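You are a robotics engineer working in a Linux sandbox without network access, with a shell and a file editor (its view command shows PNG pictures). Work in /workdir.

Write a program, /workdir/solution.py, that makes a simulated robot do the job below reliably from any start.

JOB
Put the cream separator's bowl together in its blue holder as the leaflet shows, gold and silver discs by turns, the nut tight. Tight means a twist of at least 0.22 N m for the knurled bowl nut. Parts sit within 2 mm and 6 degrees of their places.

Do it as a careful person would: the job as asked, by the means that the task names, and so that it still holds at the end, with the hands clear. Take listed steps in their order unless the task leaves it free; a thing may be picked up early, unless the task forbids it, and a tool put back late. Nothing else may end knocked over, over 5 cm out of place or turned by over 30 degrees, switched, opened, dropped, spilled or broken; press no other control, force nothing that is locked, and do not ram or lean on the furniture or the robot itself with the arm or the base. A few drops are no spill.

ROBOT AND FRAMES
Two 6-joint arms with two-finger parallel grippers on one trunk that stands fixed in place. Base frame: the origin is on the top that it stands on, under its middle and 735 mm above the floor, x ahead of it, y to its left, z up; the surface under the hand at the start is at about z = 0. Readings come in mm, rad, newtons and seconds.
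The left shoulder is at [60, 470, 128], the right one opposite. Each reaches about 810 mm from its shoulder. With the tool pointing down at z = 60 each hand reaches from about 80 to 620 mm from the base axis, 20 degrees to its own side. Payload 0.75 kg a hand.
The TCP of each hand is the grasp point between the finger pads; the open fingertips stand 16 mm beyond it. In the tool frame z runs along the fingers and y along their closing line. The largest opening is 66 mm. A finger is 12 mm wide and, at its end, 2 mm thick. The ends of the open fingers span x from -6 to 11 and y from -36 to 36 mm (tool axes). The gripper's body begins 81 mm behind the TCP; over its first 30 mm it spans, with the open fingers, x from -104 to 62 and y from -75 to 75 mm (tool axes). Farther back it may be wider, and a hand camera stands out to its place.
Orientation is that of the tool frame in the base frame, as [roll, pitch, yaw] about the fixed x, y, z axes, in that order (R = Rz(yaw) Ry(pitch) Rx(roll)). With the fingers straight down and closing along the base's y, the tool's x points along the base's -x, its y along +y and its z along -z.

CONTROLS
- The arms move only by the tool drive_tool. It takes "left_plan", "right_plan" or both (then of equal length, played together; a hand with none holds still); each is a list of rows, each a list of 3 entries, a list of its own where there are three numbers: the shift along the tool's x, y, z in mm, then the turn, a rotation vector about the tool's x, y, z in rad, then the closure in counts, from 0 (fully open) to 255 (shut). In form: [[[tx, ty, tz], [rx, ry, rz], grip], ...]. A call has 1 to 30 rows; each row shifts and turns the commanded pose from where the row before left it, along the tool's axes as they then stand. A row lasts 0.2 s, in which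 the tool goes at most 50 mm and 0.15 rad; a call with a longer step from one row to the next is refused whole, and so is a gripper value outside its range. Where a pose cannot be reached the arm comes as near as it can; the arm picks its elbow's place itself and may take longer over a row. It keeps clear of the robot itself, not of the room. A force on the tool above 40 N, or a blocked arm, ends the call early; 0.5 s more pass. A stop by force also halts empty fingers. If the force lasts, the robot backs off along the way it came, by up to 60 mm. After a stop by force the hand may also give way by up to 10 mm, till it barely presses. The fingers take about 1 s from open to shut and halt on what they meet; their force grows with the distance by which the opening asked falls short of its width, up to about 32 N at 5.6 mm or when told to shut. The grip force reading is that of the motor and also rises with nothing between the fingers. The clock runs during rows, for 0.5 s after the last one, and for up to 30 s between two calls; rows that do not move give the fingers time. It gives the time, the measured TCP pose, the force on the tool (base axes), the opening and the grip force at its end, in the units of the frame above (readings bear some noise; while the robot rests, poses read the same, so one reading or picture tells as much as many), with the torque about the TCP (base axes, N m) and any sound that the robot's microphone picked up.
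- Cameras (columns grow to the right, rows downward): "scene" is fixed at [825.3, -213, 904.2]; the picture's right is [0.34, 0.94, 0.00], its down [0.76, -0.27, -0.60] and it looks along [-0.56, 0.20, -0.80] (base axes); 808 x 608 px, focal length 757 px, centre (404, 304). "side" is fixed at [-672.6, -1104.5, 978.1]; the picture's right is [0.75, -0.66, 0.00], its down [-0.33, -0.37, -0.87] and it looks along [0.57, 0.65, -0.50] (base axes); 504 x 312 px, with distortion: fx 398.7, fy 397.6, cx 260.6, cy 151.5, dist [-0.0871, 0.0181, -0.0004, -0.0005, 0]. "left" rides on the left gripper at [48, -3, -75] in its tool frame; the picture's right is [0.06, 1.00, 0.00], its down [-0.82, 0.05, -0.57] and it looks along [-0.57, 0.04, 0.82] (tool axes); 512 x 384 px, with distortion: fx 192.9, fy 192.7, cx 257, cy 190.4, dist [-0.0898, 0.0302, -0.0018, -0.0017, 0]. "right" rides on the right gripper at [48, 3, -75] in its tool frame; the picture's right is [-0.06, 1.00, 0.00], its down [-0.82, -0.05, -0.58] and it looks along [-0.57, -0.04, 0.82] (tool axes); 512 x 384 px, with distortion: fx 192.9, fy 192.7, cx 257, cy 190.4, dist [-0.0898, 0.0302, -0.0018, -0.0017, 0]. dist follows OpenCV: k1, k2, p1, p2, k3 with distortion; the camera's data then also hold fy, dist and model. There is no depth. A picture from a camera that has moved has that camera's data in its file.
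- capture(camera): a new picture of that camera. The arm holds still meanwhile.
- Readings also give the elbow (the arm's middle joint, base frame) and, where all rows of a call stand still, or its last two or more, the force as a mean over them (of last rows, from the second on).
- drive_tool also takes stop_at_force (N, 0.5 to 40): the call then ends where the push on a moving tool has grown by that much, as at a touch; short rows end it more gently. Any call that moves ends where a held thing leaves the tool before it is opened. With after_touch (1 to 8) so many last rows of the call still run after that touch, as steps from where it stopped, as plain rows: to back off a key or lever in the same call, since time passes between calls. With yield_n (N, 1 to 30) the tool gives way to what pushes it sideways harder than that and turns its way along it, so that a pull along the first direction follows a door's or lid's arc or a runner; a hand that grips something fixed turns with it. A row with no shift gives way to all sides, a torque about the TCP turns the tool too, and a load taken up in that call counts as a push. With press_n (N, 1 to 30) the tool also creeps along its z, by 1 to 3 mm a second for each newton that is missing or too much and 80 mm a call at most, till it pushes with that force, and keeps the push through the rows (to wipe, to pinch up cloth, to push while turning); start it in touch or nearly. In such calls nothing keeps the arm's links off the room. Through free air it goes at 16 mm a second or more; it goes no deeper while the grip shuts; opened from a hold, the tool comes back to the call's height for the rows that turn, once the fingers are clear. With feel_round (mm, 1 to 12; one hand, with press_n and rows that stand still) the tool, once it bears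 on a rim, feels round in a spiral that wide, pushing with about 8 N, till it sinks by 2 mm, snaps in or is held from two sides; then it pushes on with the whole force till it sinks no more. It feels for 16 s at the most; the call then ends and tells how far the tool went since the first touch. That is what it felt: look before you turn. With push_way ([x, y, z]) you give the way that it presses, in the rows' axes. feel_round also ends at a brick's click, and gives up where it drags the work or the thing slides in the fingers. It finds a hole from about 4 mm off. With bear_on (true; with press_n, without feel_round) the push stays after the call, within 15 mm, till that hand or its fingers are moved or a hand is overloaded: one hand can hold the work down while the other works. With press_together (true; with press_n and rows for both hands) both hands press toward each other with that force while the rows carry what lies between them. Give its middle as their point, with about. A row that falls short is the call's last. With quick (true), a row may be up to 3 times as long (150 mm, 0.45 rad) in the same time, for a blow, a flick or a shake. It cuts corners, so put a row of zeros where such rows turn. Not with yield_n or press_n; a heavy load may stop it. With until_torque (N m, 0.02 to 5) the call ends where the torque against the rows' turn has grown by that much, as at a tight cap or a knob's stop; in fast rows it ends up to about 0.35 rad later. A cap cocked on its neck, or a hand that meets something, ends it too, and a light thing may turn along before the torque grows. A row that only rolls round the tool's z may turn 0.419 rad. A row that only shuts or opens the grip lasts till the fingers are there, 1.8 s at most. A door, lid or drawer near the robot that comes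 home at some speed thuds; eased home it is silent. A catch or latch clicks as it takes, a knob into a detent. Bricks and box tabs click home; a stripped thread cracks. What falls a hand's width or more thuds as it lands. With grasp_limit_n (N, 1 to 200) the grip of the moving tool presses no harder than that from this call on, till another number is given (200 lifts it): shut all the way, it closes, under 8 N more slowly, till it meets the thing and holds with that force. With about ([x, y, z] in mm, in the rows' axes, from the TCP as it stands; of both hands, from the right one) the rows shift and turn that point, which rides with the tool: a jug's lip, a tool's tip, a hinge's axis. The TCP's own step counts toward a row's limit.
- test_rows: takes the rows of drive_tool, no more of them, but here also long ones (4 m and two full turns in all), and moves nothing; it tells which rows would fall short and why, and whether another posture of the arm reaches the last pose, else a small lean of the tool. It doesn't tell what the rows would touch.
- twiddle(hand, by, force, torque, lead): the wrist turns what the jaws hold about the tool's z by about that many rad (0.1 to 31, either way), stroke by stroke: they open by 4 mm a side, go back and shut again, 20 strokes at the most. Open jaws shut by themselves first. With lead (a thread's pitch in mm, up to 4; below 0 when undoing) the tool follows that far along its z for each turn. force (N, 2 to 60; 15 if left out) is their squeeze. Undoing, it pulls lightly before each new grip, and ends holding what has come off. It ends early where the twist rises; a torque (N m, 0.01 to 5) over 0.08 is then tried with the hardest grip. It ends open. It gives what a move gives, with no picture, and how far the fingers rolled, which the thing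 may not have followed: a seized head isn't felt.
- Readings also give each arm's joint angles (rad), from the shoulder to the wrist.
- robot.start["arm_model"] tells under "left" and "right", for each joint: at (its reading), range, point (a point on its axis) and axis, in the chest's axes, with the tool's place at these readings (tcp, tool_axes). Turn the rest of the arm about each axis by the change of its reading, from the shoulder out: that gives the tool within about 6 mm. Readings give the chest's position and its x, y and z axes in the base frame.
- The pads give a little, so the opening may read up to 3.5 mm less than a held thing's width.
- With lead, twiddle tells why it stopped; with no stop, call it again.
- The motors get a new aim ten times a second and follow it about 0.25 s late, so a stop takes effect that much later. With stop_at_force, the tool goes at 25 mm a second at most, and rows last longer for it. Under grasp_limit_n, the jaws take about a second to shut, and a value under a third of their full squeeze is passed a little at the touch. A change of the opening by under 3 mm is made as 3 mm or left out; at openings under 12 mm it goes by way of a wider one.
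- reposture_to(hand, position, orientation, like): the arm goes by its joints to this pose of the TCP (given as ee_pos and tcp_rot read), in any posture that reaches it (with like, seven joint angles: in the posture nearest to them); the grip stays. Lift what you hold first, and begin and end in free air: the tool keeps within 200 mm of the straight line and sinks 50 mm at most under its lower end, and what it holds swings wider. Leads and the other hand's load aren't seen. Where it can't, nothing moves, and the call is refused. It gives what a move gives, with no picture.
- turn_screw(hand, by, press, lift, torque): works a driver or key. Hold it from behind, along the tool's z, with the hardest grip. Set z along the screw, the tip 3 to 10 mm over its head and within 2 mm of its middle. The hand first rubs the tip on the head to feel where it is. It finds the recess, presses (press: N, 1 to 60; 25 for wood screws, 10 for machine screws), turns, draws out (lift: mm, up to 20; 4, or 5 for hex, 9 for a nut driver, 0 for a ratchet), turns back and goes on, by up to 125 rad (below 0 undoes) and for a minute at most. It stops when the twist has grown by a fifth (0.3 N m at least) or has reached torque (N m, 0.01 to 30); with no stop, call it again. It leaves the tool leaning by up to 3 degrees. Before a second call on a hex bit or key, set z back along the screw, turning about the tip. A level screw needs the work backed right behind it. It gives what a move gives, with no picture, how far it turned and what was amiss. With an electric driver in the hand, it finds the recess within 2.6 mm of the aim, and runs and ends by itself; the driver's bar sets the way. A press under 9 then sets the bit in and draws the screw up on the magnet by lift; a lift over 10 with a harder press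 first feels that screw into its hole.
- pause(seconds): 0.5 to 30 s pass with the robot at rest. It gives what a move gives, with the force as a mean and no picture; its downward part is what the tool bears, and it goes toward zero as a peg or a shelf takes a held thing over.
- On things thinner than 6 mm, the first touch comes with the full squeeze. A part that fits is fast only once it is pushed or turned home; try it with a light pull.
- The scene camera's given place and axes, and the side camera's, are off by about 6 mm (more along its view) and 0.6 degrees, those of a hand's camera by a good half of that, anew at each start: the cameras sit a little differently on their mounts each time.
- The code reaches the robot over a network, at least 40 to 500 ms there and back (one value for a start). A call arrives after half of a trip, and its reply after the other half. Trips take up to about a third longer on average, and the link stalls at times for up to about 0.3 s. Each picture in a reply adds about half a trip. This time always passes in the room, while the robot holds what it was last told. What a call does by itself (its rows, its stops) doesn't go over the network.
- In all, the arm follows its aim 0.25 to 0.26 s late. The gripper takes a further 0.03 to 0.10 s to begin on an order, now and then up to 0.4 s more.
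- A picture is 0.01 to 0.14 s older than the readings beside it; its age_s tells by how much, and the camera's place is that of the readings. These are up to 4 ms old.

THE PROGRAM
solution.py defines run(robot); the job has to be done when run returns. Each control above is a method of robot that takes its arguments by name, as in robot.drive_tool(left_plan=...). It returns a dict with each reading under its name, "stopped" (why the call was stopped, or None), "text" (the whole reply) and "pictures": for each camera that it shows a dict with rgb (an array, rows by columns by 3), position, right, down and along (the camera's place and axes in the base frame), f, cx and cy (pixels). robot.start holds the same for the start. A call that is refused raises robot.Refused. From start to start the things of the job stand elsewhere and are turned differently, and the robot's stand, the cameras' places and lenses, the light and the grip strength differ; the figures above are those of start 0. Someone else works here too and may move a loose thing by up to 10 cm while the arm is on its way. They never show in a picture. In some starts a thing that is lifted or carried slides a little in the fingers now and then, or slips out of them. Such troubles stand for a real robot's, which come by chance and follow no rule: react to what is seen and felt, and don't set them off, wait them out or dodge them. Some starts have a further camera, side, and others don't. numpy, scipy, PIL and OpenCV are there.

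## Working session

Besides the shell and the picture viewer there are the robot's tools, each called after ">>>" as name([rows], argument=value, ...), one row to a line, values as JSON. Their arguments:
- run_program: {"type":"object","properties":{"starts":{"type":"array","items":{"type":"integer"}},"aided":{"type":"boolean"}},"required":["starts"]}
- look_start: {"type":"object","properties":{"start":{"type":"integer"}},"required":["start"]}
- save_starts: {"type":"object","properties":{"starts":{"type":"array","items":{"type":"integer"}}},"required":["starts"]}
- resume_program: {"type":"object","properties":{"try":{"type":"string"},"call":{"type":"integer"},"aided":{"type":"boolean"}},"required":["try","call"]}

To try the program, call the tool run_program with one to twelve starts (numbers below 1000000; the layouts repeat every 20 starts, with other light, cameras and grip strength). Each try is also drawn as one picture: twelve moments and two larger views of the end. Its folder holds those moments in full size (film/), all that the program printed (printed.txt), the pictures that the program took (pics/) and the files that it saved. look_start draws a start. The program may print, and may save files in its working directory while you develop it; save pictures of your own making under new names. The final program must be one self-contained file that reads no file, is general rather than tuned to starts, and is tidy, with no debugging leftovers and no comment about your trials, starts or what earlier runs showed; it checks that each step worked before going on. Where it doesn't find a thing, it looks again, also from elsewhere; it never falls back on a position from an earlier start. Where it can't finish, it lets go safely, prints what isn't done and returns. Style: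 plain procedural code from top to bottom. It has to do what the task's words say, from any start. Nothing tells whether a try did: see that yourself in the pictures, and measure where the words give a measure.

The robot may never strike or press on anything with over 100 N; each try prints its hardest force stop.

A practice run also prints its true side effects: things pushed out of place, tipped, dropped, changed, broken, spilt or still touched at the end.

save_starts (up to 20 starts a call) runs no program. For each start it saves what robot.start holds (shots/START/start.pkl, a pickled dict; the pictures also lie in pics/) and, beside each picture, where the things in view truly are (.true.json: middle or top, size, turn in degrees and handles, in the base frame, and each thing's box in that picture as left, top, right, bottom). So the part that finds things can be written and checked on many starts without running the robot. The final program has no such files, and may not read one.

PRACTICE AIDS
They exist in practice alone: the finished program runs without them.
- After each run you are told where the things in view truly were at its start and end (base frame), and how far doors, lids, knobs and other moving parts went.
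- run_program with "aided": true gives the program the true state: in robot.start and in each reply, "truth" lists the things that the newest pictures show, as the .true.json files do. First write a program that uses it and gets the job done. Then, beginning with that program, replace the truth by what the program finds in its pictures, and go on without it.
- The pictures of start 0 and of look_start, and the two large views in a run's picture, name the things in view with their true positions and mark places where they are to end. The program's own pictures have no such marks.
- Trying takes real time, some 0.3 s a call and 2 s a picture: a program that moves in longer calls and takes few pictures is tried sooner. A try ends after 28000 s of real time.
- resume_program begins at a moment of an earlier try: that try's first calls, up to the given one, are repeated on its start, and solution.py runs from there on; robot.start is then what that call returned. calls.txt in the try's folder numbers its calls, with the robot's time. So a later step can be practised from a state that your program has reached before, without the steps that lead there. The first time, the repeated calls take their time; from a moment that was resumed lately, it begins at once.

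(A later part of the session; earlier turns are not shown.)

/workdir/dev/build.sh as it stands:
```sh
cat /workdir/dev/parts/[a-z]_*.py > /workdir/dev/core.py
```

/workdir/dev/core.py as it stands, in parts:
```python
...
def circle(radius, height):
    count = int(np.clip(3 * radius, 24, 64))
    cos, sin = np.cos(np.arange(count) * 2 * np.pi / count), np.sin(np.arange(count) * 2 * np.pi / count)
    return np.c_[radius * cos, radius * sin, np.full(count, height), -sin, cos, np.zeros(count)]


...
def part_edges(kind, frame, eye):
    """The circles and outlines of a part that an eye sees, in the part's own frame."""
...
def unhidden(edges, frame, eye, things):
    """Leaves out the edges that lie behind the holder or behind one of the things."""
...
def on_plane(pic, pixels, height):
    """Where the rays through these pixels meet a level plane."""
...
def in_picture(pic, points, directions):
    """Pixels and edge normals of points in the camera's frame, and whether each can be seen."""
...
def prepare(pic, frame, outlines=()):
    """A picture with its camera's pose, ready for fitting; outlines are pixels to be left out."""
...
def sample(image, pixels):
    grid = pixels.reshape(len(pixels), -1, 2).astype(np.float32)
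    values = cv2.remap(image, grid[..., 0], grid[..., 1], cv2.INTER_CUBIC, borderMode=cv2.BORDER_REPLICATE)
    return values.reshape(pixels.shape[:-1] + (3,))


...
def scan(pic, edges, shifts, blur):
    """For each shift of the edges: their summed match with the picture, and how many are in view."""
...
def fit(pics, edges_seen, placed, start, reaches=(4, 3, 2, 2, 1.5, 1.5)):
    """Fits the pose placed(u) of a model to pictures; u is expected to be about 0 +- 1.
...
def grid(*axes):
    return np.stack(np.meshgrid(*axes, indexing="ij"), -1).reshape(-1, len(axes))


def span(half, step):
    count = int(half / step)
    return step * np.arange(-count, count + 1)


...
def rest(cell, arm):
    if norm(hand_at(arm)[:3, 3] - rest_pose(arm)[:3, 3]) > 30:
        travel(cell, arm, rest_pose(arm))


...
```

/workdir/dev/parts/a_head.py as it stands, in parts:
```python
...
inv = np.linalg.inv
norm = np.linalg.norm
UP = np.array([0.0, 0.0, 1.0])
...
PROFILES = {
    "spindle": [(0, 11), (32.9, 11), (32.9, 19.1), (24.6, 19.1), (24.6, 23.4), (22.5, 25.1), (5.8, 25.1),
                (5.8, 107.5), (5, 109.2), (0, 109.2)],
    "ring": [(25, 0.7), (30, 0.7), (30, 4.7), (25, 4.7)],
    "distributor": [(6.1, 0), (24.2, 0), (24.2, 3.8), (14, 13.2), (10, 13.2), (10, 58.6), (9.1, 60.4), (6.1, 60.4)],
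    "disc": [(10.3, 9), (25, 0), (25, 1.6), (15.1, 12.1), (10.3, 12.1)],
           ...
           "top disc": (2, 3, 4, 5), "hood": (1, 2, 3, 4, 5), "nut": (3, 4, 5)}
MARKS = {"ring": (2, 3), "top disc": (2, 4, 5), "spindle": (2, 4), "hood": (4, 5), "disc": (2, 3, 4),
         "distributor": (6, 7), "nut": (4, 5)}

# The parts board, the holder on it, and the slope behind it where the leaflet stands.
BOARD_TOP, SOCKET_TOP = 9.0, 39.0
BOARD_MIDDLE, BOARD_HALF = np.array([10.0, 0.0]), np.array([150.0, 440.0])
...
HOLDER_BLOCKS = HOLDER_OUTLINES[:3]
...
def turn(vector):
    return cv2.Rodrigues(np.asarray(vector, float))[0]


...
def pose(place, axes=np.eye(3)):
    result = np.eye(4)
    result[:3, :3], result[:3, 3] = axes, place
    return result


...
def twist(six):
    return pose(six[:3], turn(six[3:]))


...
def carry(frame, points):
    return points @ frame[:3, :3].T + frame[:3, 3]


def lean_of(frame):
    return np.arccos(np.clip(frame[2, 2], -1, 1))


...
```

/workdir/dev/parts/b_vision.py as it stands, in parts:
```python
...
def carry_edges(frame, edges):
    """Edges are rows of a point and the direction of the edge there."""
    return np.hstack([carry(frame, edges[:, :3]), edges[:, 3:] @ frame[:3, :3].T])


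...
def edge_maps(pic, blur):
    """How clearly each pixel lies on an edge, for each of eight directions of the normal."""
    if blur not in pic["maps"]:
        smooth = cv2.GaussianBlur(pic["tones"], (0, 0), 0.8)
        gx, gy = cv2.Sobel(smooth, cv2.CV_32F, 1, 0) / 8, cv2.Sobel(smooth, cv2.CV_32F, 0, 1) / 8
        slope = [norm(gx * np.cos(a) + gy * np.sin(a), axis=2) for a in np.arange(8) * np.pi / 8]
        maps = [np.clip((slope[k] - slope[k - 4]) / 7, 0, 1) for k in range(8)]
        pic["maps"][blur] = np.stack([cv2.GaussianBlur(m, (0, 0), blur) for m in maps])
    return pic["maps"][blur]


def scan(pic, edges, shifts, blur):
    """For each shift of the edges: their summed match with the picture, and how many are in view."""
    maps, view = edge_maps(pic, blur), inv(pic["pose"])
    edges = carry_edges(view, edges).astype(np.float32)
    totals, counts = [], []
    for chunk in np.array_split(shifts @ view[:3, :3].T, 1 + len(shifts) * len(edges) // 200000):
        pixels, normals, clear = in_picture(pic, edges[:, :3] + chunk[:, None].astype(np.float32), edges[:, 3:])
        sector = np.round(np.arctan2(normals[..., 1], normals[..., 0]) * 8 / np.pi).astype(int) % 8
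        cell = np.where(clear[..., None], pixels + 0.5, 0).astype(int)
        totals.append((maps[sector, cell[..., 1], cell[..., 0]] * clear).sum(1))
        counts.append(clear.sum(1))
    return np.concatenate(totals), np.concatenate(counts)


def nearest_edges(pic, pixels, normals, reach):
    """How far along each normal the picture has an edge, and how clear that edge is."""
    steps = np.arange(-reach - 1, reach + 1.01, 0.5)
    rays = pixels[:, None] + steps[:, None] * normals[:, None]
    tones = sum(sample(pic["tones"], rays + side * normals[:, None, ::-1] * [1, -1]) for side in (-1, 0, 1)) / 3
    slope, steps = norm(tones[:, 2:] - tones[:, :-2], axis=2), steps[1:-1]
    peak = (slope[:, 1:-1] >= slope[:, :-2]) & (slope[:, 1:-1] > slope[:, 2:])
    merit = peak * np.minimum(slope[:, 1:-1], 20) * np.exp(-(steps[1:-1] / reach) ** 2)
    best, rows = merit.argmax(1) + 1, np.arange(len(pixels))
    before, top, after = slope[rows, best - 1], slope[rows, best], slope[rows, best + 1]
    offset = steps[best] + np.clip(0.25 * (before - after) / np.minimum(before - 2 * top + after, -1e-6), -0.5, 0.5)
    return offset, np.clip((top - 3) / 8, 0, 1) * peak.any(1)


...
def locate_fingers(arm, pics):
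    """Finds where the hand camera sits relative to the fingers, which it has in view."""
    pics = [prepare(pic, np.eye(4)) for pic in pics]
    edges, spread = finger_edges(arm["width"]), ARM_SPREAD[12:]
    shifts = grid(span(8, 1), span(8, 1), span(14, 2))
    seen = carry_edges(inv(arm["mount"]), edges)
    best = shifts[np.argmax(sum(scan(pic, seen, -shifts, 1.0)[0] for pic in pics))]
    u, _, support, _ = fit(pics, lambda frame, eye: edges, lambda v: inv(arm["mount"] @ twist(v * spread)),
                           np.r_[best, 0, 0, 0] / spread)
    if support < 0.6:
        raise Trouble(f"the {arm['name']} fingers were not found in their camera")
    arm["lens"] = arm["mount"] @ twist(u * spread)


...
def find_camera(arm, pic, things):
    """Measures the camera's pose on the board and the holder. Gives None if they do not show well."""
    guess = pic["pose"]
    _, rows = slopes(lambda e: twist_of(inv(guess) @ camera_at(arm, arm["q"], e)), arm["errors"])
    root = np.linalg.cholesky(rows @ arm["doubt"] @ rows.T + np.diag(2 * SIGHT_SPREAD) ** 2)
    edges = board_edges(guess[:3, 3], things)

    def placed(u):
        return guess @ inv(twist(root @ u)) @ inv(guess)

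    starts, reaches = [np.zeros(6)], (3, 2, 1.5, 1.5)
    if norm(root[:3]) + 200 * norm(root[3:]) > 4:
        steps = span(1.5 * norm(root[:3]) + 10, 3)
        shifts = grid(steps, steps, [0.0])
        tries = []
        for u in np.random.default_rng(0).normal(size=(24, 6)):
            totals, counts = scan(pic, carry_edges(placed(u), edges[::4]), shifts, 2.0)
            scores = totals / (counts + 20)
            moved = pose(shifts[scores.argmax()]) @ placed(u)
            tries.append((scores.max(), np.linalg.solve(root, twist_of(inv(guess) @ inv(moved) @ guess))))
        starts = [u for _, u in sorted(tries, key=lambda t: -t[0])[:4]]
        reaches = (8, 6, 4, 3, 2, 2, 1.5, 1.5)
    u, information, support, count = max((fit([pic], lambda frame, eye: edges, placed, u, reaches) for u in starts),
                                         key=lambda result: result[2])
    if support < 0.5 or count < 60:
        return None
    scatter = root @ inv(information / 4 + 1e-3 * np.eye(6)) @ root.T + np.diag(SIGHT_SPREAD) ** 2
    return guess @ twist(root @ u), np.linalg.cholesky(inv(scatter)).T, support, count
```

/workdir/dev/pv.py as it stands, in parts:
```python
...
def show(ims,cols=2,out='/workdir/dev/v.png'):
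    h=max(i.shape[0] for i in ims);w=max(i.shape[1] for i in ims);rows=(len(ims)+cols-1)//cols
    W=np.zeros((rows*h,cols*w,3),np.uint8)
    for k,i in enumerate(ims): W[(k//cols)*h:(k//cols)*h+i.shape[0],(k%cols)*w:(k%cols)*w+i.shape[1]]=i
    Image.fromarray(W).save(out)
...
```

```bash
cd /workdir/dev
cat > parts/e_find.py <<'E'


# ---------------------------------------------------------------- finding parts

def fit_part(pics, kind, guess, things, shift, lean, reaches=(4, 3, 2, 2, 1.5, 1.5)):
    """Fits a part that is expected within about this shift and lean of the guess."""
    middle = pose(carry(guess, np.max(PROFILES[kind], axis=0)[1] / 2 * UP))
    spread = np.r_[np.ones(3) * shift, np.ones(3) * lean]

    def placed(u):
        return middle @ twist(u * spread) @ inv(middle) @ guess

    def edges_seen(frame, eye):
        return unhidden(part_edges(kind, frame, eye), frame, eye, things)

    u, _, support, count = fit(pics, edges_seen, placed, np.zeros(6), reaches)
    return placed(u), support if count > 30 else 0.0


def colour_of(pics, kind, frame, things):
    """How red and how yellow a part's upper face is, against the grey of the board."""
    (r0, z0), (r1, z1) = (PROFILES[kind][k] for k in FACES[kind])
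    face = np.vstack([circle(r0 + t * (r1 - r0), z0 + t * (z1 - z0)) for t in (0.35, 0.65)])
    board = np.c_[grid(span(140, 20), span(430, 20)) + BOARD_MIDDLE, np.full(15 * 43, BOARD_TOP)]
    tints = []
    for pic in pics:
        eye, logs = pic["pose"][:3, 3], []
        for points in (carry(frame, unhidden(face, frame, eye, things + [(kind, frame)])[:, :3]), board):
            pixels, _, clear = in_picture(pic, carry(inv(pic["pose"]), points), UP)
            if clear.sum() > 8:
                logs.append(np.log(sample(pic["rgb"], pixels[clear]) + 10.0))
        if len(logs) == 2:
            tints.append(np.median(-np.diff(logs[0]), axis=0) - np.median(-np.diff(logs[1]), axis=0))
    if not tints:
        return None
    red, yellow = np.median(tints, axis=0)
    return red, yellow


def likely_places(pic, kind, most):
    """Where one picture may show an upright part of this kind."""
    marks = np.vstack([circle(*PROFILES[kind][k])[::2] for k in MARKS[kind]])
    top, places, scores = marks[:, 2].max(), [], []
    for height in STANDING_HEIGHTS.get(kind, (BOARD_TOP,)):
        feet = on_plane(pic, np.argwhere(pic["clear"][::2, ::2])[:, ::-1] * 2, height + top) - top * UP
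        feet = feet[np.all(np.abs(feet[:, :2] - BOARD_MIDDLE) < BOARD_HALF + 120, axis=1)]
        feet = feet[norm(feet - pic["pose"][:3, 3], axis=1) < 480]
        if len(feet):
            totals, counts = scan(pic, marks, feet, 1.0)
            places.append(feet)
            scores.append(totals / np.maximum(counts, 0.8 * len(marks)))
    if not places:
        return []
    places, scores, best = np.vstack(places), np.concatenate(scores), []
    while len(best) < most and scores.max() > 0.25:
        best.append((scores.max(), places[scores.argmax()]))
        scores[norm(places[:, :2] - best[-1][1][:2], axis=1) < 15] = 0
    return best
E
python - <<'E'
s=open('/workdir/dev/parts/a_head.py').read()
s=s.replace('''
# The parts board, the holder on it''','''FACES = {"ring": (2, 3), "top disc": (2, 3), "spindle": (2, 3), "hood": (4, 5), "disc": (2, 3),
         "distributor": (2, 3), "nut": (4, 5)}
STANDING_HEIGHTS = {"ring": (14.0,), "top disc": (26.0, 9.0), "disc": (26.0, 9.0)}

# The parts board, the holder on it''')
open('/workdir/dev/parts/a_head.py','w').write(s)
E
sh build.sh
cat > t2.py <<'E'
from pv import *
import time
def load(run):
    P=pickle.load(open(f'/workdir/runs/{run}/pics.pkl','rb'));st=pickle.load(open(f'/workdir/runs/{run}/log.pkl','rb'))[0][2]
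    for h in P:
        for p in P[h]: c=p['clear'];p.update(prepare(p,p['pose']));p['clear']=c
    H=np.array([t for t in st['truth'] if 'holder' in t['name']][0]['centre'])*[1,1,0]
    return P,st,H
def nearest(st,H,p):
    t=min([t for t in st['truth'] if 'separator' not in t['name']],key=lambda t:norm(np.array(t['centre'][:2])-H[:2]-p[:2]))
    return '%s %.0f'%(t['name'],norm(np.array(t['centre'][:2])-H[:2]-p[:2]))
if __name__=='__main__':
  for run in sys.argv[1:]:
    P,st,H=load(run)
    show([p['rgb'] for p in P['right'][3:]+P['left'][3:]],4)
    for kind in MARKS:
        t=time.time();pics=P['left' if 'disc' in kind else 'right'];C=sorted([c for p in pics for c in likely_places(p,kind,10 if kind=='disc' else 3)],key=lambda c:-c[0]);t1=time.time();done=[]
        for sc,p in C:
            if any(norm(p[:2]-d[:2])<8 for d in done):continue
            done.append(p)
            if len(done)>(12 if kind=='disc' else 4):break
            near=sorted(pics,key=lambda q:norm(q['pose'][:3,3]-p))
            near=[q for q in near if in_picture(q,carry(inv(q['pose']),p[None]+[0,0,20]),UP)[2][0]][:3]
            F,s=fit_part(near,kind,pose(p),[],6,.1)
            print(run[4:],kind,'%.2f'%sc,len(near),'sup %.2f'%s,F[:3,3].round(1),'lean %.0f'%np.degrees(lean_of(F)),np.array(colour_of(near,kind,F,[]) or 0),nearest(st,H,F[:3,3]))
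        print('   t %.1f %.1f'%(t1-t,time.time()-t1))
E
python t2.py 006_start7 006_start6
```

```text
start7 ring 0.96 3 sup 0.69 [  80.4 -275.6   14.7] lean 1 [0.57 0.09] sealing ring 1
start7 ring 0.74 2 sup 0.41 [-85.2 190.3   9.9] lean 3 [ 0. -0.] plain disc 20
start7 ring 0.73 1 sup 0.52 [-84.9 272.3  11.5] lean 5 [ 0.01 -0.  ] plain disc 17
start7 ring 0.70 3 sup 0.00 [ 9.   5.4 14. ] lean 0 0 plain disc 165
   t 1.8 0.1
start7 top disc 0.92 3 sup 0.93 [ 95.  339.9  26.2] lean 1 [-0.44 -0.26] necked top disc 0
start7 top disc 0.90 2 sup 0.75 [  4.9 254.8  25.1] lean 3 [0.24 0.77] pipped disc 0
start7 top disc 0.90 3 sup 0.56 [ 94.9 170.1  25.7] lean 0 [0.23 0.75] pipped disc 0
start7 top disc 0.89 3 sup 0.68 [ 94.9 254.8  25.7] lean 1 [0.22 0.79] pipped disc 0
   t 3.2 0.2
start7 spindle 0.87 3 sup 0.35 [  76.  -275.7    7.6] lean 1 [0.45 0.07] sealing ring 4
start7 spindle 0.78 3 sup 0.33 [  75.  -268.1    6. ] lean 1 [0.07 0.03] sealing ring 9
start7 spindle 0.76 3 sup 0.83 [  80.1 -169.9    9. ] lean 0 [ 0.01 -0.01] bowl spindle 0
start7 spindle 0.68 3 sup 0.22 [-3.6 -4.2  5.4] lean 3 0 plain disc 174
   t 1.3 0.2
start7 hood 0.82 1 sup 0.47 [-161.7 -157.7    5.7] lean 5 [ 0.03 -0.01] bowl hood 2
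start7 hood 0.82 3 sup 0.18 [  25.8 -202.6    6.9] lean 2 [0. 0.] milk distributor 49
start7 hood 0.77 3 sup 0.27 [  82.4 -269.4    7.9] lean 2 [0.01 0.01] sealing ring 6
start7 hood 0.75 3 sup 0.30 [  59.4 -279.9    3.3] lean 5 [0.01 0.01] sealing ring 21
   t 0.9 0.2
start7 disc 0.93 2 sup 0.96 [  4.7 254.8  26.4] lean 1 [0.21 0.71] pipped disc 0
start7 disc 0.93 3 sup 0.94 [ 94.9 170.   26. ] lean 1 [0.18 0.66] pipped disc 0
start7 disc 0.92 3 sup 0.96 [ 94.9 254.8  26. ] lean 0 [0.2  0.61] pipped disc 0
start7 disc 0.89 2 sup 0.88 [  5.  169.9  26.2] lean 1 [0.02 0.  ] plain disc 0
start7 disc 0.87 1 sup 0.89 [-84.8 340.5  24.8] lean 1 [0.2  0.73] pipped disc 1
start7 disc 0.85 3 sup 0.67 [ 95.  339.9  26.6] lean 1 [-0.43 -0.25] necked top disc 0
start7 disc 0.84 1 sup 0.91 [-85.5 254.6  27.8] lean 1 [0.03 0.01] plain disc 1
start7 disc 0.83 1 sup 0.91 [-85.4 170.1  27.7] lean 0 [ 0.01 -0.01] plain disc 0
start7 disc 0.78 3 sup 0.40 [107.9 175.6  10.4] lean 5 [0.17 0.62] pipped disc 14
start7 disc 0.77 2 sup 0.42 [ 17.3 346.4   7.4] lean 6 [ 0.01 -0.01] plain disc 14
start7 disc 0.75 3 sup 0.33 [108.5 270.3  11.4] lean 7 [0.01 0.02] pipped disc 20
start7 disc 0.75 3 sup 0.26 [110.1 163.2   8.6] lean 5 [0.09 0.28] pipped disc 17
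   t 2.5 0.4
start7 distributor 0.86 2 sup 0.17 [-217.8  247.8   12.3] lean 2 [0.15 0.3 ] plain disc 133
start7 distributor 0.82 3 sup 0.79 [ -17.9 -223.8    8.9] lean 0 [ 0.01 -0.  ] milk distributor 0
start7 distributor 0.80 2 sup 0.24 [-16.7 129.1  14.4] lean 3 [0.01 0.01] plain disc 46
start7 distributor 0.79 3 sup 0.03 [23.5 67.4  8.3] lean 4 [-0.01  0.  ] plain disc 104
   t 0.5 0.2
start7 nut 0.98 1 sup 0.97 [ -46.6 -348.8    6.2] lean 11 [0.02 0.03] knurled bowl nut 4
start7 nut 0.81 2 sup 0.56 [ 12.9 279.9   6.2] lean 4 [0.04 0.1 ] pipped disc 26
start7 nut 0.79 3 sup 0.44 [ 13.3 188.    6.3] lean 8 [ 0.   -0.02] plain disc 20
start7 nut 0.76 3 sup 0.00 [9.5 9.8 9. ] lean 0 0 plain disc 160
   t 0.7 0.1
start6 ring 0.95 3 sup 0.73 [  80.2 -275.    15.7] lean 2 [0.61 0.1 ] sealing ring 0
start6 ring 0.77 3 sup 0.00 [ 5.1  7.8 14. ] lean 0 0 bowl spindle 139
start6 ring 0.73 2 sup 0.29 [ -30.9 -261.7   10.8] lean 5 [ 0.01 -0.01] bowl hood 29
start6 ring 0.72 1 sup 0.42 [-85.4 275.6  10.9] lean 3 [ 0.01 -0.  ] plain disc 21
   t 1.8 0.1
start6 top disc 0.87 3 sup 0.68 [ 94.8 255.1  25.4] lean 1 [0.2  0.76] pipped disc 0
start6 top disc 0.87 3 sup 0.93 [ 95.  339.9  26.3] lean 1 [-0.4  -0.26] necked top disc 0
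start6 top disc 0.87 3 sup 0.61 [ 95.  170.2  25.6] lean 1 [0.2  0.73] pipped disc 0
start6 top disc 0.87 2 sup 0.73 [  5.3 255.1  24.1] lean 4 [0.2  0.75] pipped disc 0
   t 3.2 0.2
start6 spindle 0.90 3 sup 0.38 [  72.8 -271.9    9.9] lean 2 [0.39 0.06] sealing ring 8
start6 spindle 0.80 3 sup 0.88 [116.9 -75.    9. ] lean 0 [ 0.02 -0.01] bowl spindle 0
start6 spindle 0.79 3 sup 0.26 [  71.6 -258.7    9.1] lean 1 [0.01 0.01] sealing ring 18
start6 spindle 0.75 3 sup 0.26 [ 0.1 -1.2 11.5] lean 6 [-0.19 -0.31] bowl spindle 138
   t 1.2 0.2
start6 hood 0.88 3 sup 0.24 [ 195.3 -183.7    8. ] lean 3 [0.06 0.07] bowl spindle 134
start6 hood 0.84 2 sup 0.89 [ -59.1 -256.1    9.4] lean 0 [ 0.01 -0.03] bowl hood 0
start6 hood 0.79 2 sup 0.25 [  31.6 -270.6    7.5] lean 5 [0.01 0.01] sealing ring 49
start6 hood 0.78 3 sup 0.09 [  30.7 -198.4    9.9] lean 3 [-0. -0.] sealing ring 91
   t 0.8 0.2
start6 disc 0.93 2 sup 0.95 [  4.9 255.1  26.1] lean 1 [0.19 0.69] pipped disc 0
start6 disc 0.92 3 sup 0.97 [ 94.9 255.   25.8] lean 1 [0.16 0.59] pipped disc 0
start6 disc 0.92 3 sup 0.93 [ 95.  170.2  25.8] lean 0 [0.19 0.71] pipped disc 0
start6 disc 0.85 2 sup 0.95 [-84.9 340.1  25.9] lean 0 [0.19 0.72] pipped disc 0
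start6 disc 0.84 3 sup 0.87 [  5.  170.1  26.2] lean 1 [ 0.02 -0.01] plain disc 0
start6 disc 0.82 3 sup 0.68 [ 95.  340.1  26.1] lean 2 [-0.4  -0.23] necked top disc 0
start6 disc 0.81 1 sup 0.89 [-85.2 254.9  26.8] lean 1 [0.03 0.01] plain disc 0
start6 disc 0.79 1 sup 0.58 [-83.4 169.7  13.4] lean 9 [ 0.02 -0.01] plain disc 2
start6 disc 0.76 3 sup 0.76 [  81.9 -282.5    9.7] lean 10 [0.19 0.02] sealing ring 8
start6 disc 0.75 3 sup 0.32 [111.1 168.8  11.3] lean 4 [0.11 0.52] pipped disc 16
start6 disc 0.75 3 sup 0.66 [  78.7 -268.5   20.7] lean 4 [0.26 0.02] sealing ring 7
start6 disc 0.75 3 sup 0.30 [109.1 178.3   9.3] lean 11 [0.13 0.55] pipped disc 16
   t 2.5 0.4
start6 distributor 0.90 3 sup 0.22 [ 244.8 -202.2    9.9] lean 4 [0.26 0.33] sealing ring 180
start6 distributor 0.87 2 sup 0.19 [-223.4  178.2   10.9] lean 2 [0.14 0.25] plain disc 139
start6 distributor 0.86 3 sup 0.22 [ 224.3 -204.     9. ] lean 6 [0.26 0.32] sealing ring 161
start6 distributor 0.86 2 sup 0.23 [ -52.8 -261.8   -0. ] lean 4 [ 0.02 -0.01] bowl hood 8
   t 0.5 0.2
start6 nut 0.98 1 sup 0.94 [ -33.4 -341.3   11.3] lean 1 [ 0.01 -0.03] knurled bowl nut 1
start6 nut 0.79 1 sup 0.54 [-83.6 220.4  11.5] lean 7 [-0.    0.01] plain disc 35
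start6 nut 0.78 3 sup 0.37 [  86.5 -281.2    9.5] lean 2 [0.01 0.01] sealing ring 9
start6 nut 0.75 3 sup 0.00 [8.9 9.8 9. ] lean 0 0 bowl spindle 137
   t 0.7 0.1
```

View /workdir/dev/v.png

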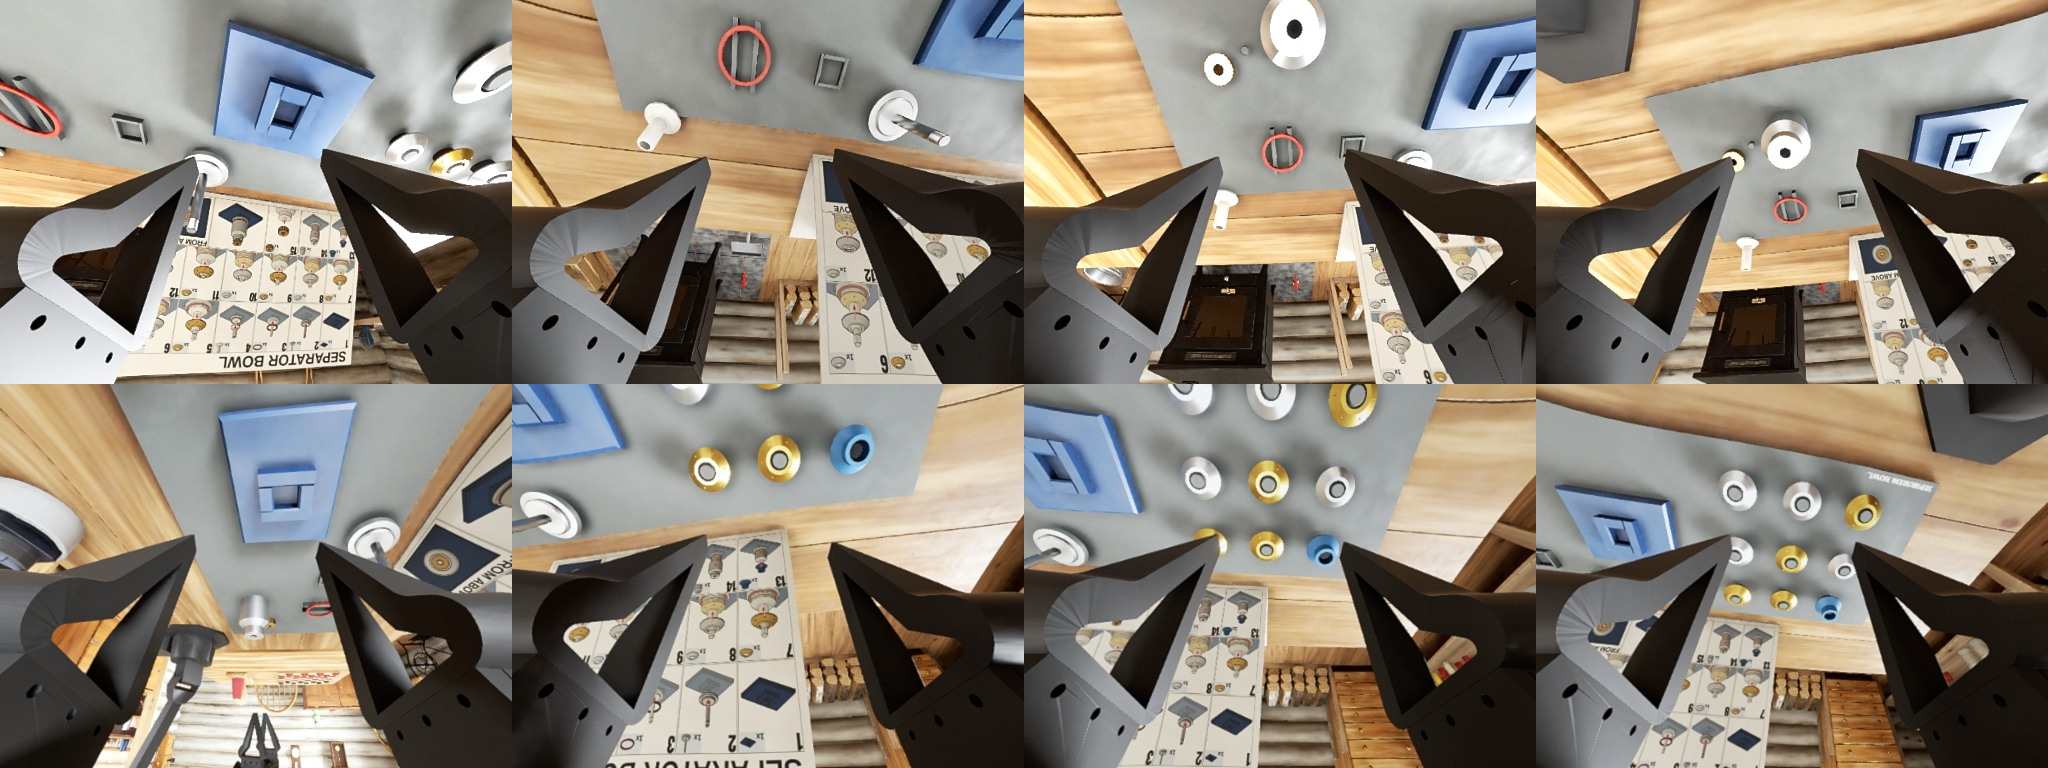

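```bash
cd /workdir/dev; python - <<'E'
s=open('parts/b_vision.py').read()
s=s.replace("maps = [np.clip((slope[k] - slope[k - 4]) / 7, 0, 1) for k in range(8)]","maps = [np.clip((slope[k] - slope[k - 4]) / 7, -0.6, 1) for k in range(8)]")
a=s.index('def scan(');b=s.index('def nearest_edges')
s=s[:a]+'''def shifted(frame, shifts):
    frames = np.tile(frame, (len(shifts), 1, 1))
    frames[:, :3, 3] += shifts
    return frames


def scan(pic, edges, frames, blur):
    """For each of these poses of the edges: their summed match with the picture, and how many are in view."""
    maps, edges = edge_maps(pic, blur), edges.astype(np.float32)
    totals, counts = [], []
    for chunk in np.array_split((inv(pic["pose"]) @ frames).astype(np.float32), 1 + len(frames) * len(edges) // 100000):
        axes = chunk[:, :3, :3].transpose(0, 2, 1)
        pixels, normals, clear = in_picture(pic, edges[:, :3] @ axes + chunk[:, None, :3, 3], edges[:, 3:] @ axes)
        sector = np.round(np.arctan2(normals[..., 1], normals[..., 0]) * 8 / np.pi).astype(int) % 8
        cell = np.where(clear[..., None], pixels + 0.5, 0).astype(int)
        totals.append((maps[sector, cell[..., 1], cell[..., 0]] * clear).sum(1))
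        counts.append(clear.sum(1))
    return np.concatenate(totals), np.concatenate(counts)


'''+s[b:]
s=s.replace('''    seen = carry_edges(inv(arm["mount"]), edges)
    best = shifts[np.argmax(sum(scan(pic, seen, -shifts, 1.0)[0] for pic in pics))]''','''    best = shifts[np.argmax(sum(scan(pic, edges, shifted(inv(arm["mount"]), -shifts), 1.0)[0] for pic in pics))]''')
s=s.replace("scan(pic, carry_edges(placed(u), edges[::4]), shifts, 2.0)","scan(pic, edges[::4], shifted(placed(u), shifts), 2.0)")
open('parts/b_vision.py','w').write(s)
s=open('parts/a_head.py').read()
s=s.replace('''MARKS = {"ring": (2, 3), "top disc": (2, 4, 5), "spindle": (2, 4), "hood": (4, 5), "disc": (2, 3, 4),
         "distributor": (6, 7), "nut": (4, 5)}''','''MARKS = {"ring": [(2, 3)], "top disc": [(2, 4, 5)], "spindle": [(2, 4)], "hood": [(4, 5)], "disc": [(2, 3, 4)],
         "distributor": [(2,), (6, 7)], "nut": [(4, 5)]}''')
s=s.replace('"ring": (14.0,)','"ring": (19.0, 9.0)')
open('parts/a_head.py','w').write(s)
s=open('parts/e_find.py').read()
a=s.index('def likely_places')
s=s[:a]+'''def name_of(pics, kind, frame, things):
    """What a part of this shape is called, by its colour; None if no part has that colour."""
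    colour = colour_of(pics, kind, frame, things)
    if colour is None:
        return None
    red, yellow = colour
    shade = "blue" if red < -0.2 else "red" if red > 0.25 + yellow / 2 else "gold" if yellow > 0.3 else "silver"
    return NAMES.get((kind, shade))


def in_the_open(places, things):
    """Which places lie on or beside the board, but not in the holder or in one of the things."""
    free = np.all(np.abs(places[:, :2] - BOARD_MIDDLE) < BOARD_HALF + 130, axis=1)
    free &= np.any(np.abs(places[:, :2]) > HOLDER_BLOCKS[-1][:2], axis=1)
    for kind, frame in things:
        free &= norm(places[:, :2] - frame[:2, 3], axis=1) > np.max(PROFILES[kind], axis=0)[0]
    return free


def likely_places(pic, kind, marks, things):
    """Where one picture may show these circles of an upright part: the match and the part's place."""
    edges = np.vstack([circle(*PROFILES[kind][k])[::2] for k in marks])
    pixels, top = 2 * np.argwhere(pic["clear"][::2, ::2])[:, ::-1], edges[:, 2].max()
    places = np.vstack([on_plane(pic, pixels, height + top) - top * UP
                        for height in STANDING_HEIGHTS.get(kind, (BOARD_TOP,))])
    places = places[in_the_open(places, things) & (norm(places - pic["pose"][:3, 3], axis=1) < 440)]
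    if not len(places):
        return []
    totals, counts = scan(pic, edges, shifted(np.eye(4), places), 1.0)
    scores, best = totals / np.maximum(counts, 0.8 * len(edges)), []
    while len(best) < (9 if kind == "disc" else 4) and scores.max() > 0.3:
        best.append((scores.max(), places[scores.argmax()], top))
        scores[norm(places[:, :2] - best[-1][1][:2], axis=1) < 20] = -1
    return best


def best_views(pics, point):
    showing = [pic for pic in pics if in_picture(pic, carry(inv(pic["pose"]), point[None]), UP)[2][0]]
    return sorted(showing, key=lambda pic: norm(pic["pose"][:3, 3] - point))[:3]


def likely_lean(pics, kind, place, pivot):
    """The pose of a part that stands here and may lean about a point at this height on its axis."""
    middle = pose(place + pivot * UP)
    leans = grid(span(0.36, 0.06), span(0.36, 0.06), [0.0])
    leans = np.array([middle @ pose(np.zeros(3), turn(lean)) @ pose(-pivot * UP) for lean in leans])
    frames = np.vstack([pose(drop * UP) @ leans for drop in (0, -4, -9)])
    scores = sum(scan(pic, part_edges(kind, pose(place), pic["pose"][:3, 3]), frames, 1.5)[0] for pic in pics)
    return frames[np.argmax(scores)]


def search(pics, kind, things):
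    """The parts of this shape that the pictures show besides the things, the clearest first."""
    places = [found for pic in pics for marks in MARKS[kind] for found in likely_places(pic, kind, marks, things)]
    tried, fits = [], []
    for _, place, pivot in sorted(places, key=lambda found: -found[0]):
        views = best_views(pics, place + pivot * UP)
        if views and all(norm(place + pivot * UP - other) > 4 for other in tried):
            tried.append(place + pivot * UP)
            guesses = [pose(place), likely_lean(views, kind, place, pivot)]
            frame, support = max((fit_part(views, kind, guess, things, 5.0, 0.06) for guess in guesses),
                                 key=lambda result: result[1])
            name = name_of(views, kind, frame, things)
            if name and support > 0.5 and -6 < frame[2, 3] < 35:
                fits.append({"name": name, "kind": kind, "frame": frame, "support": support - 0.12 / len(views)})
    parts = []
    for part in sorted(fits, key=lambda part: -part["support"]):
        if all(norm(part["frame"][:2, 3] - other["frame"][:2, 3]) > 35 for other in parts):
            parts.append(part)
    return parts
'''
open('parts/e_find.py','w').write(s)
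s=open('parts/a_head.py').read()
s=s.replace('''STANDING_HEIGHTS =''','''NAMES = {("ring", "red"): "ring", ("top disc", "blue"): "top disc", ("spindle", "silver"): "spindle",
         ("hood", "silver"): "hood", ("disc", "gold"): "gold disc", ("disc", "silver"): "silver disc",
         ("distributor", "silver"): "distributor", ("nut", "gold"): "nut", ("nut", "silver"): "nut"}
STANDING_HEIGHTS =''')
open('parts/a_head.py','w').write(s)
s=open('t2.py').read()
a=s.index("    show([p['rgb']")
s=s[:a]+'''    things=[]
    for kind in MARKS:
        t=time.time();pics=P['left' if 'disc' in kind else 'right'];R=search(pics,kind,things)
        n=8 if kind=='disc' else 1
        for k,p in enumerate(R[:n+2]):
            F=p['frame'];print(run[4:],'  ' if k>=n else '',p['name'],'sup %.2f'%p['support'],F[:3,3].round(1),'lean %.0f'%np.degrees(lean_of(F)),nearest(st,H,F[:3,3]),'t %.1f'%(time.time()-t))
        things+=[(p['kind'],p['frame']) for p in R[:n]]
'''
open('t2.py','w').write(s)
E
sh build.sh; python t2.py 006_start7 006_start6
```

```text
start7  ring sup 0.85 [  80.4 -275.3   18.6] lean 0 sealing ring 1 t 5.1
start7  top disc sup 0.88 [ 95.  339.9  26.2] lean 1 necked top disc 0 t 6.2
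start7  spindle sup 0.78 [  80.  -169.9    9. ] lean 0 bowl spindle 0 t 4.6
start7  hood sup 0.75 [-152.6 -155.3    7.8] lean 11 bowl hood 7 t 4.4
start7  gold disc sup 0.92 [ 94.9 254.8  26. ] lean 0 pipped disc 0 t 8.0
start7  gold disc sup 0.91 [  4.7 254.9  26.4] lean 2 pipped disc 0 t 8.0
start7  gold disc sup 0.89 [ 95.  170.1  26. ] lean 1 pipped disc 0 t 8.0
start7  gold disc sup 0.85 [-85.1 339.8  26.1] lean 0 pipped disc 0 t 8.0
start7  silver disc sup 0.82 [  5.  169.9  26.2] lean 1 plain disc 0 t 8.0
start7  silver disc sup 0.79 [-85.5 254.7  27.7] lean 2 plain disc 1 t 8.0
start7  silver disc sup 0.79 [-85.4 170.   27.6] lean 0 plain disc 0 t 8.0
start7  silver disc sup 0.77 [  4.7 339.7  26.5] lean 1 plain disc 0 t 8.0
start7    silver disc sup 0.70 [ 183.6 -133.9    6.5] lean 42 bowl spindle 110 t 8.0
start7    silver disc sup 0.61 [  65.2 -233.    23.7] lean 11 sealing ring 45 t 8.0
start7  distributor sup 0.75 [ -17.9 -223.8    8.8] lean 0 milk distributor 0 t 7.9
start7    distributor sup 0.50 [242.  -59.2   7.1] lean 11 bowl spindle 196 t 7.9
start7  nut sup 0.84 [ -46.8 -347.8    6.1] lean 8 knurled bowl nut 3 t 3.8
start7    nut sup 0.60 [187.9  79.2   3. ] lean 39 pipped disc 130 t 3.8
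start7    nut sup 0.58 [201.1 -85.9   4.2] lean 50 bowl spindle 147 t 3.8
start6  ring sup 0.89 [  80.3 -274.7   19.1] lean 1 sealing ring 0 t 5.1
start6  top disc sup 0.89 [ 95.  339.9  26.3] lean 1 necked top disc 0 t 6.4
start6  spindle sup 0.84 [116.9 -75.    9. ] lean 0 bowl spindle 0 t 4.5
start6  hood sup 0.83 [ -59.1 -256.1    9.4] lean 0 bowl hood 0 t 4.2
start6    hood sup 0.63 [203.2 -82.7   5. ] lean 24 bowl spindle 86 t 4.2
start6  gold disc sup 0.93 [ 94.9 255.   25.8] lean 1 pipped disc 0 t 7.6
start6  gold disc sup 0.89 [-84.9 340.1  25.9] lean 0 pipped disc 0 t 7.6
start6  gold disc sup 0.89 [ 95.  170.2  25.8] lean 0 pipped disc 0 t 7.6
start6  gold disc sup 0.89 [  4.9 255.   26.1] lean 1 pipped disc 0 t 7.6
start6  silver disc sup 0.83 [  5.  170.1  26.2] lean 1 plain disc 0 t 7.6
start6  silver disc sup 0.83 [-84.8 255.1  25.5] lean 1 plain disc 0 t 7.6
start6  silver disc sup 0.79 [  4.9 340.1  26.1] lean 1 plain disc 0 t 7.6
start6  silver disc sup 0.63 [  64.1 -233.8   19.1] lean 28 sealing ring 44 t 7.6
start6    silver disc sup 0.59 [200.2   4.4   6.1] lean 36 bowl spindle 115 t 7.6
start6    silver disc sup 0.55 [  76.4 -169.6    7.7] lean 9 bowl spindle 103 t 7.6
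start6  distributor sup 0.75 [ 165.2 -384.4    7.4] lean 18 milk distributor 10 t 7.3
start6    distributor sup 0.50 [-85.3 179.8  17.2] lean 4 plain disc 10 t 7.3
start6    distributor sup 0.47 [247.2 -86.9   9.5] lean 2 bowl spindle 131 t 7.3
start6  nut sup 0.87 [ -33.  -344.8    8.8] lean 10 knurled bowl nut 3 t 3.7
start6    nut sup 0.55 [198.6 134.2   9.8] lean 4 pipped disc 110 t 3.7
start6    nut sup 0.51 [  1.9 211.4   9.8] lean 32 plain disc 42 t 3.7
```

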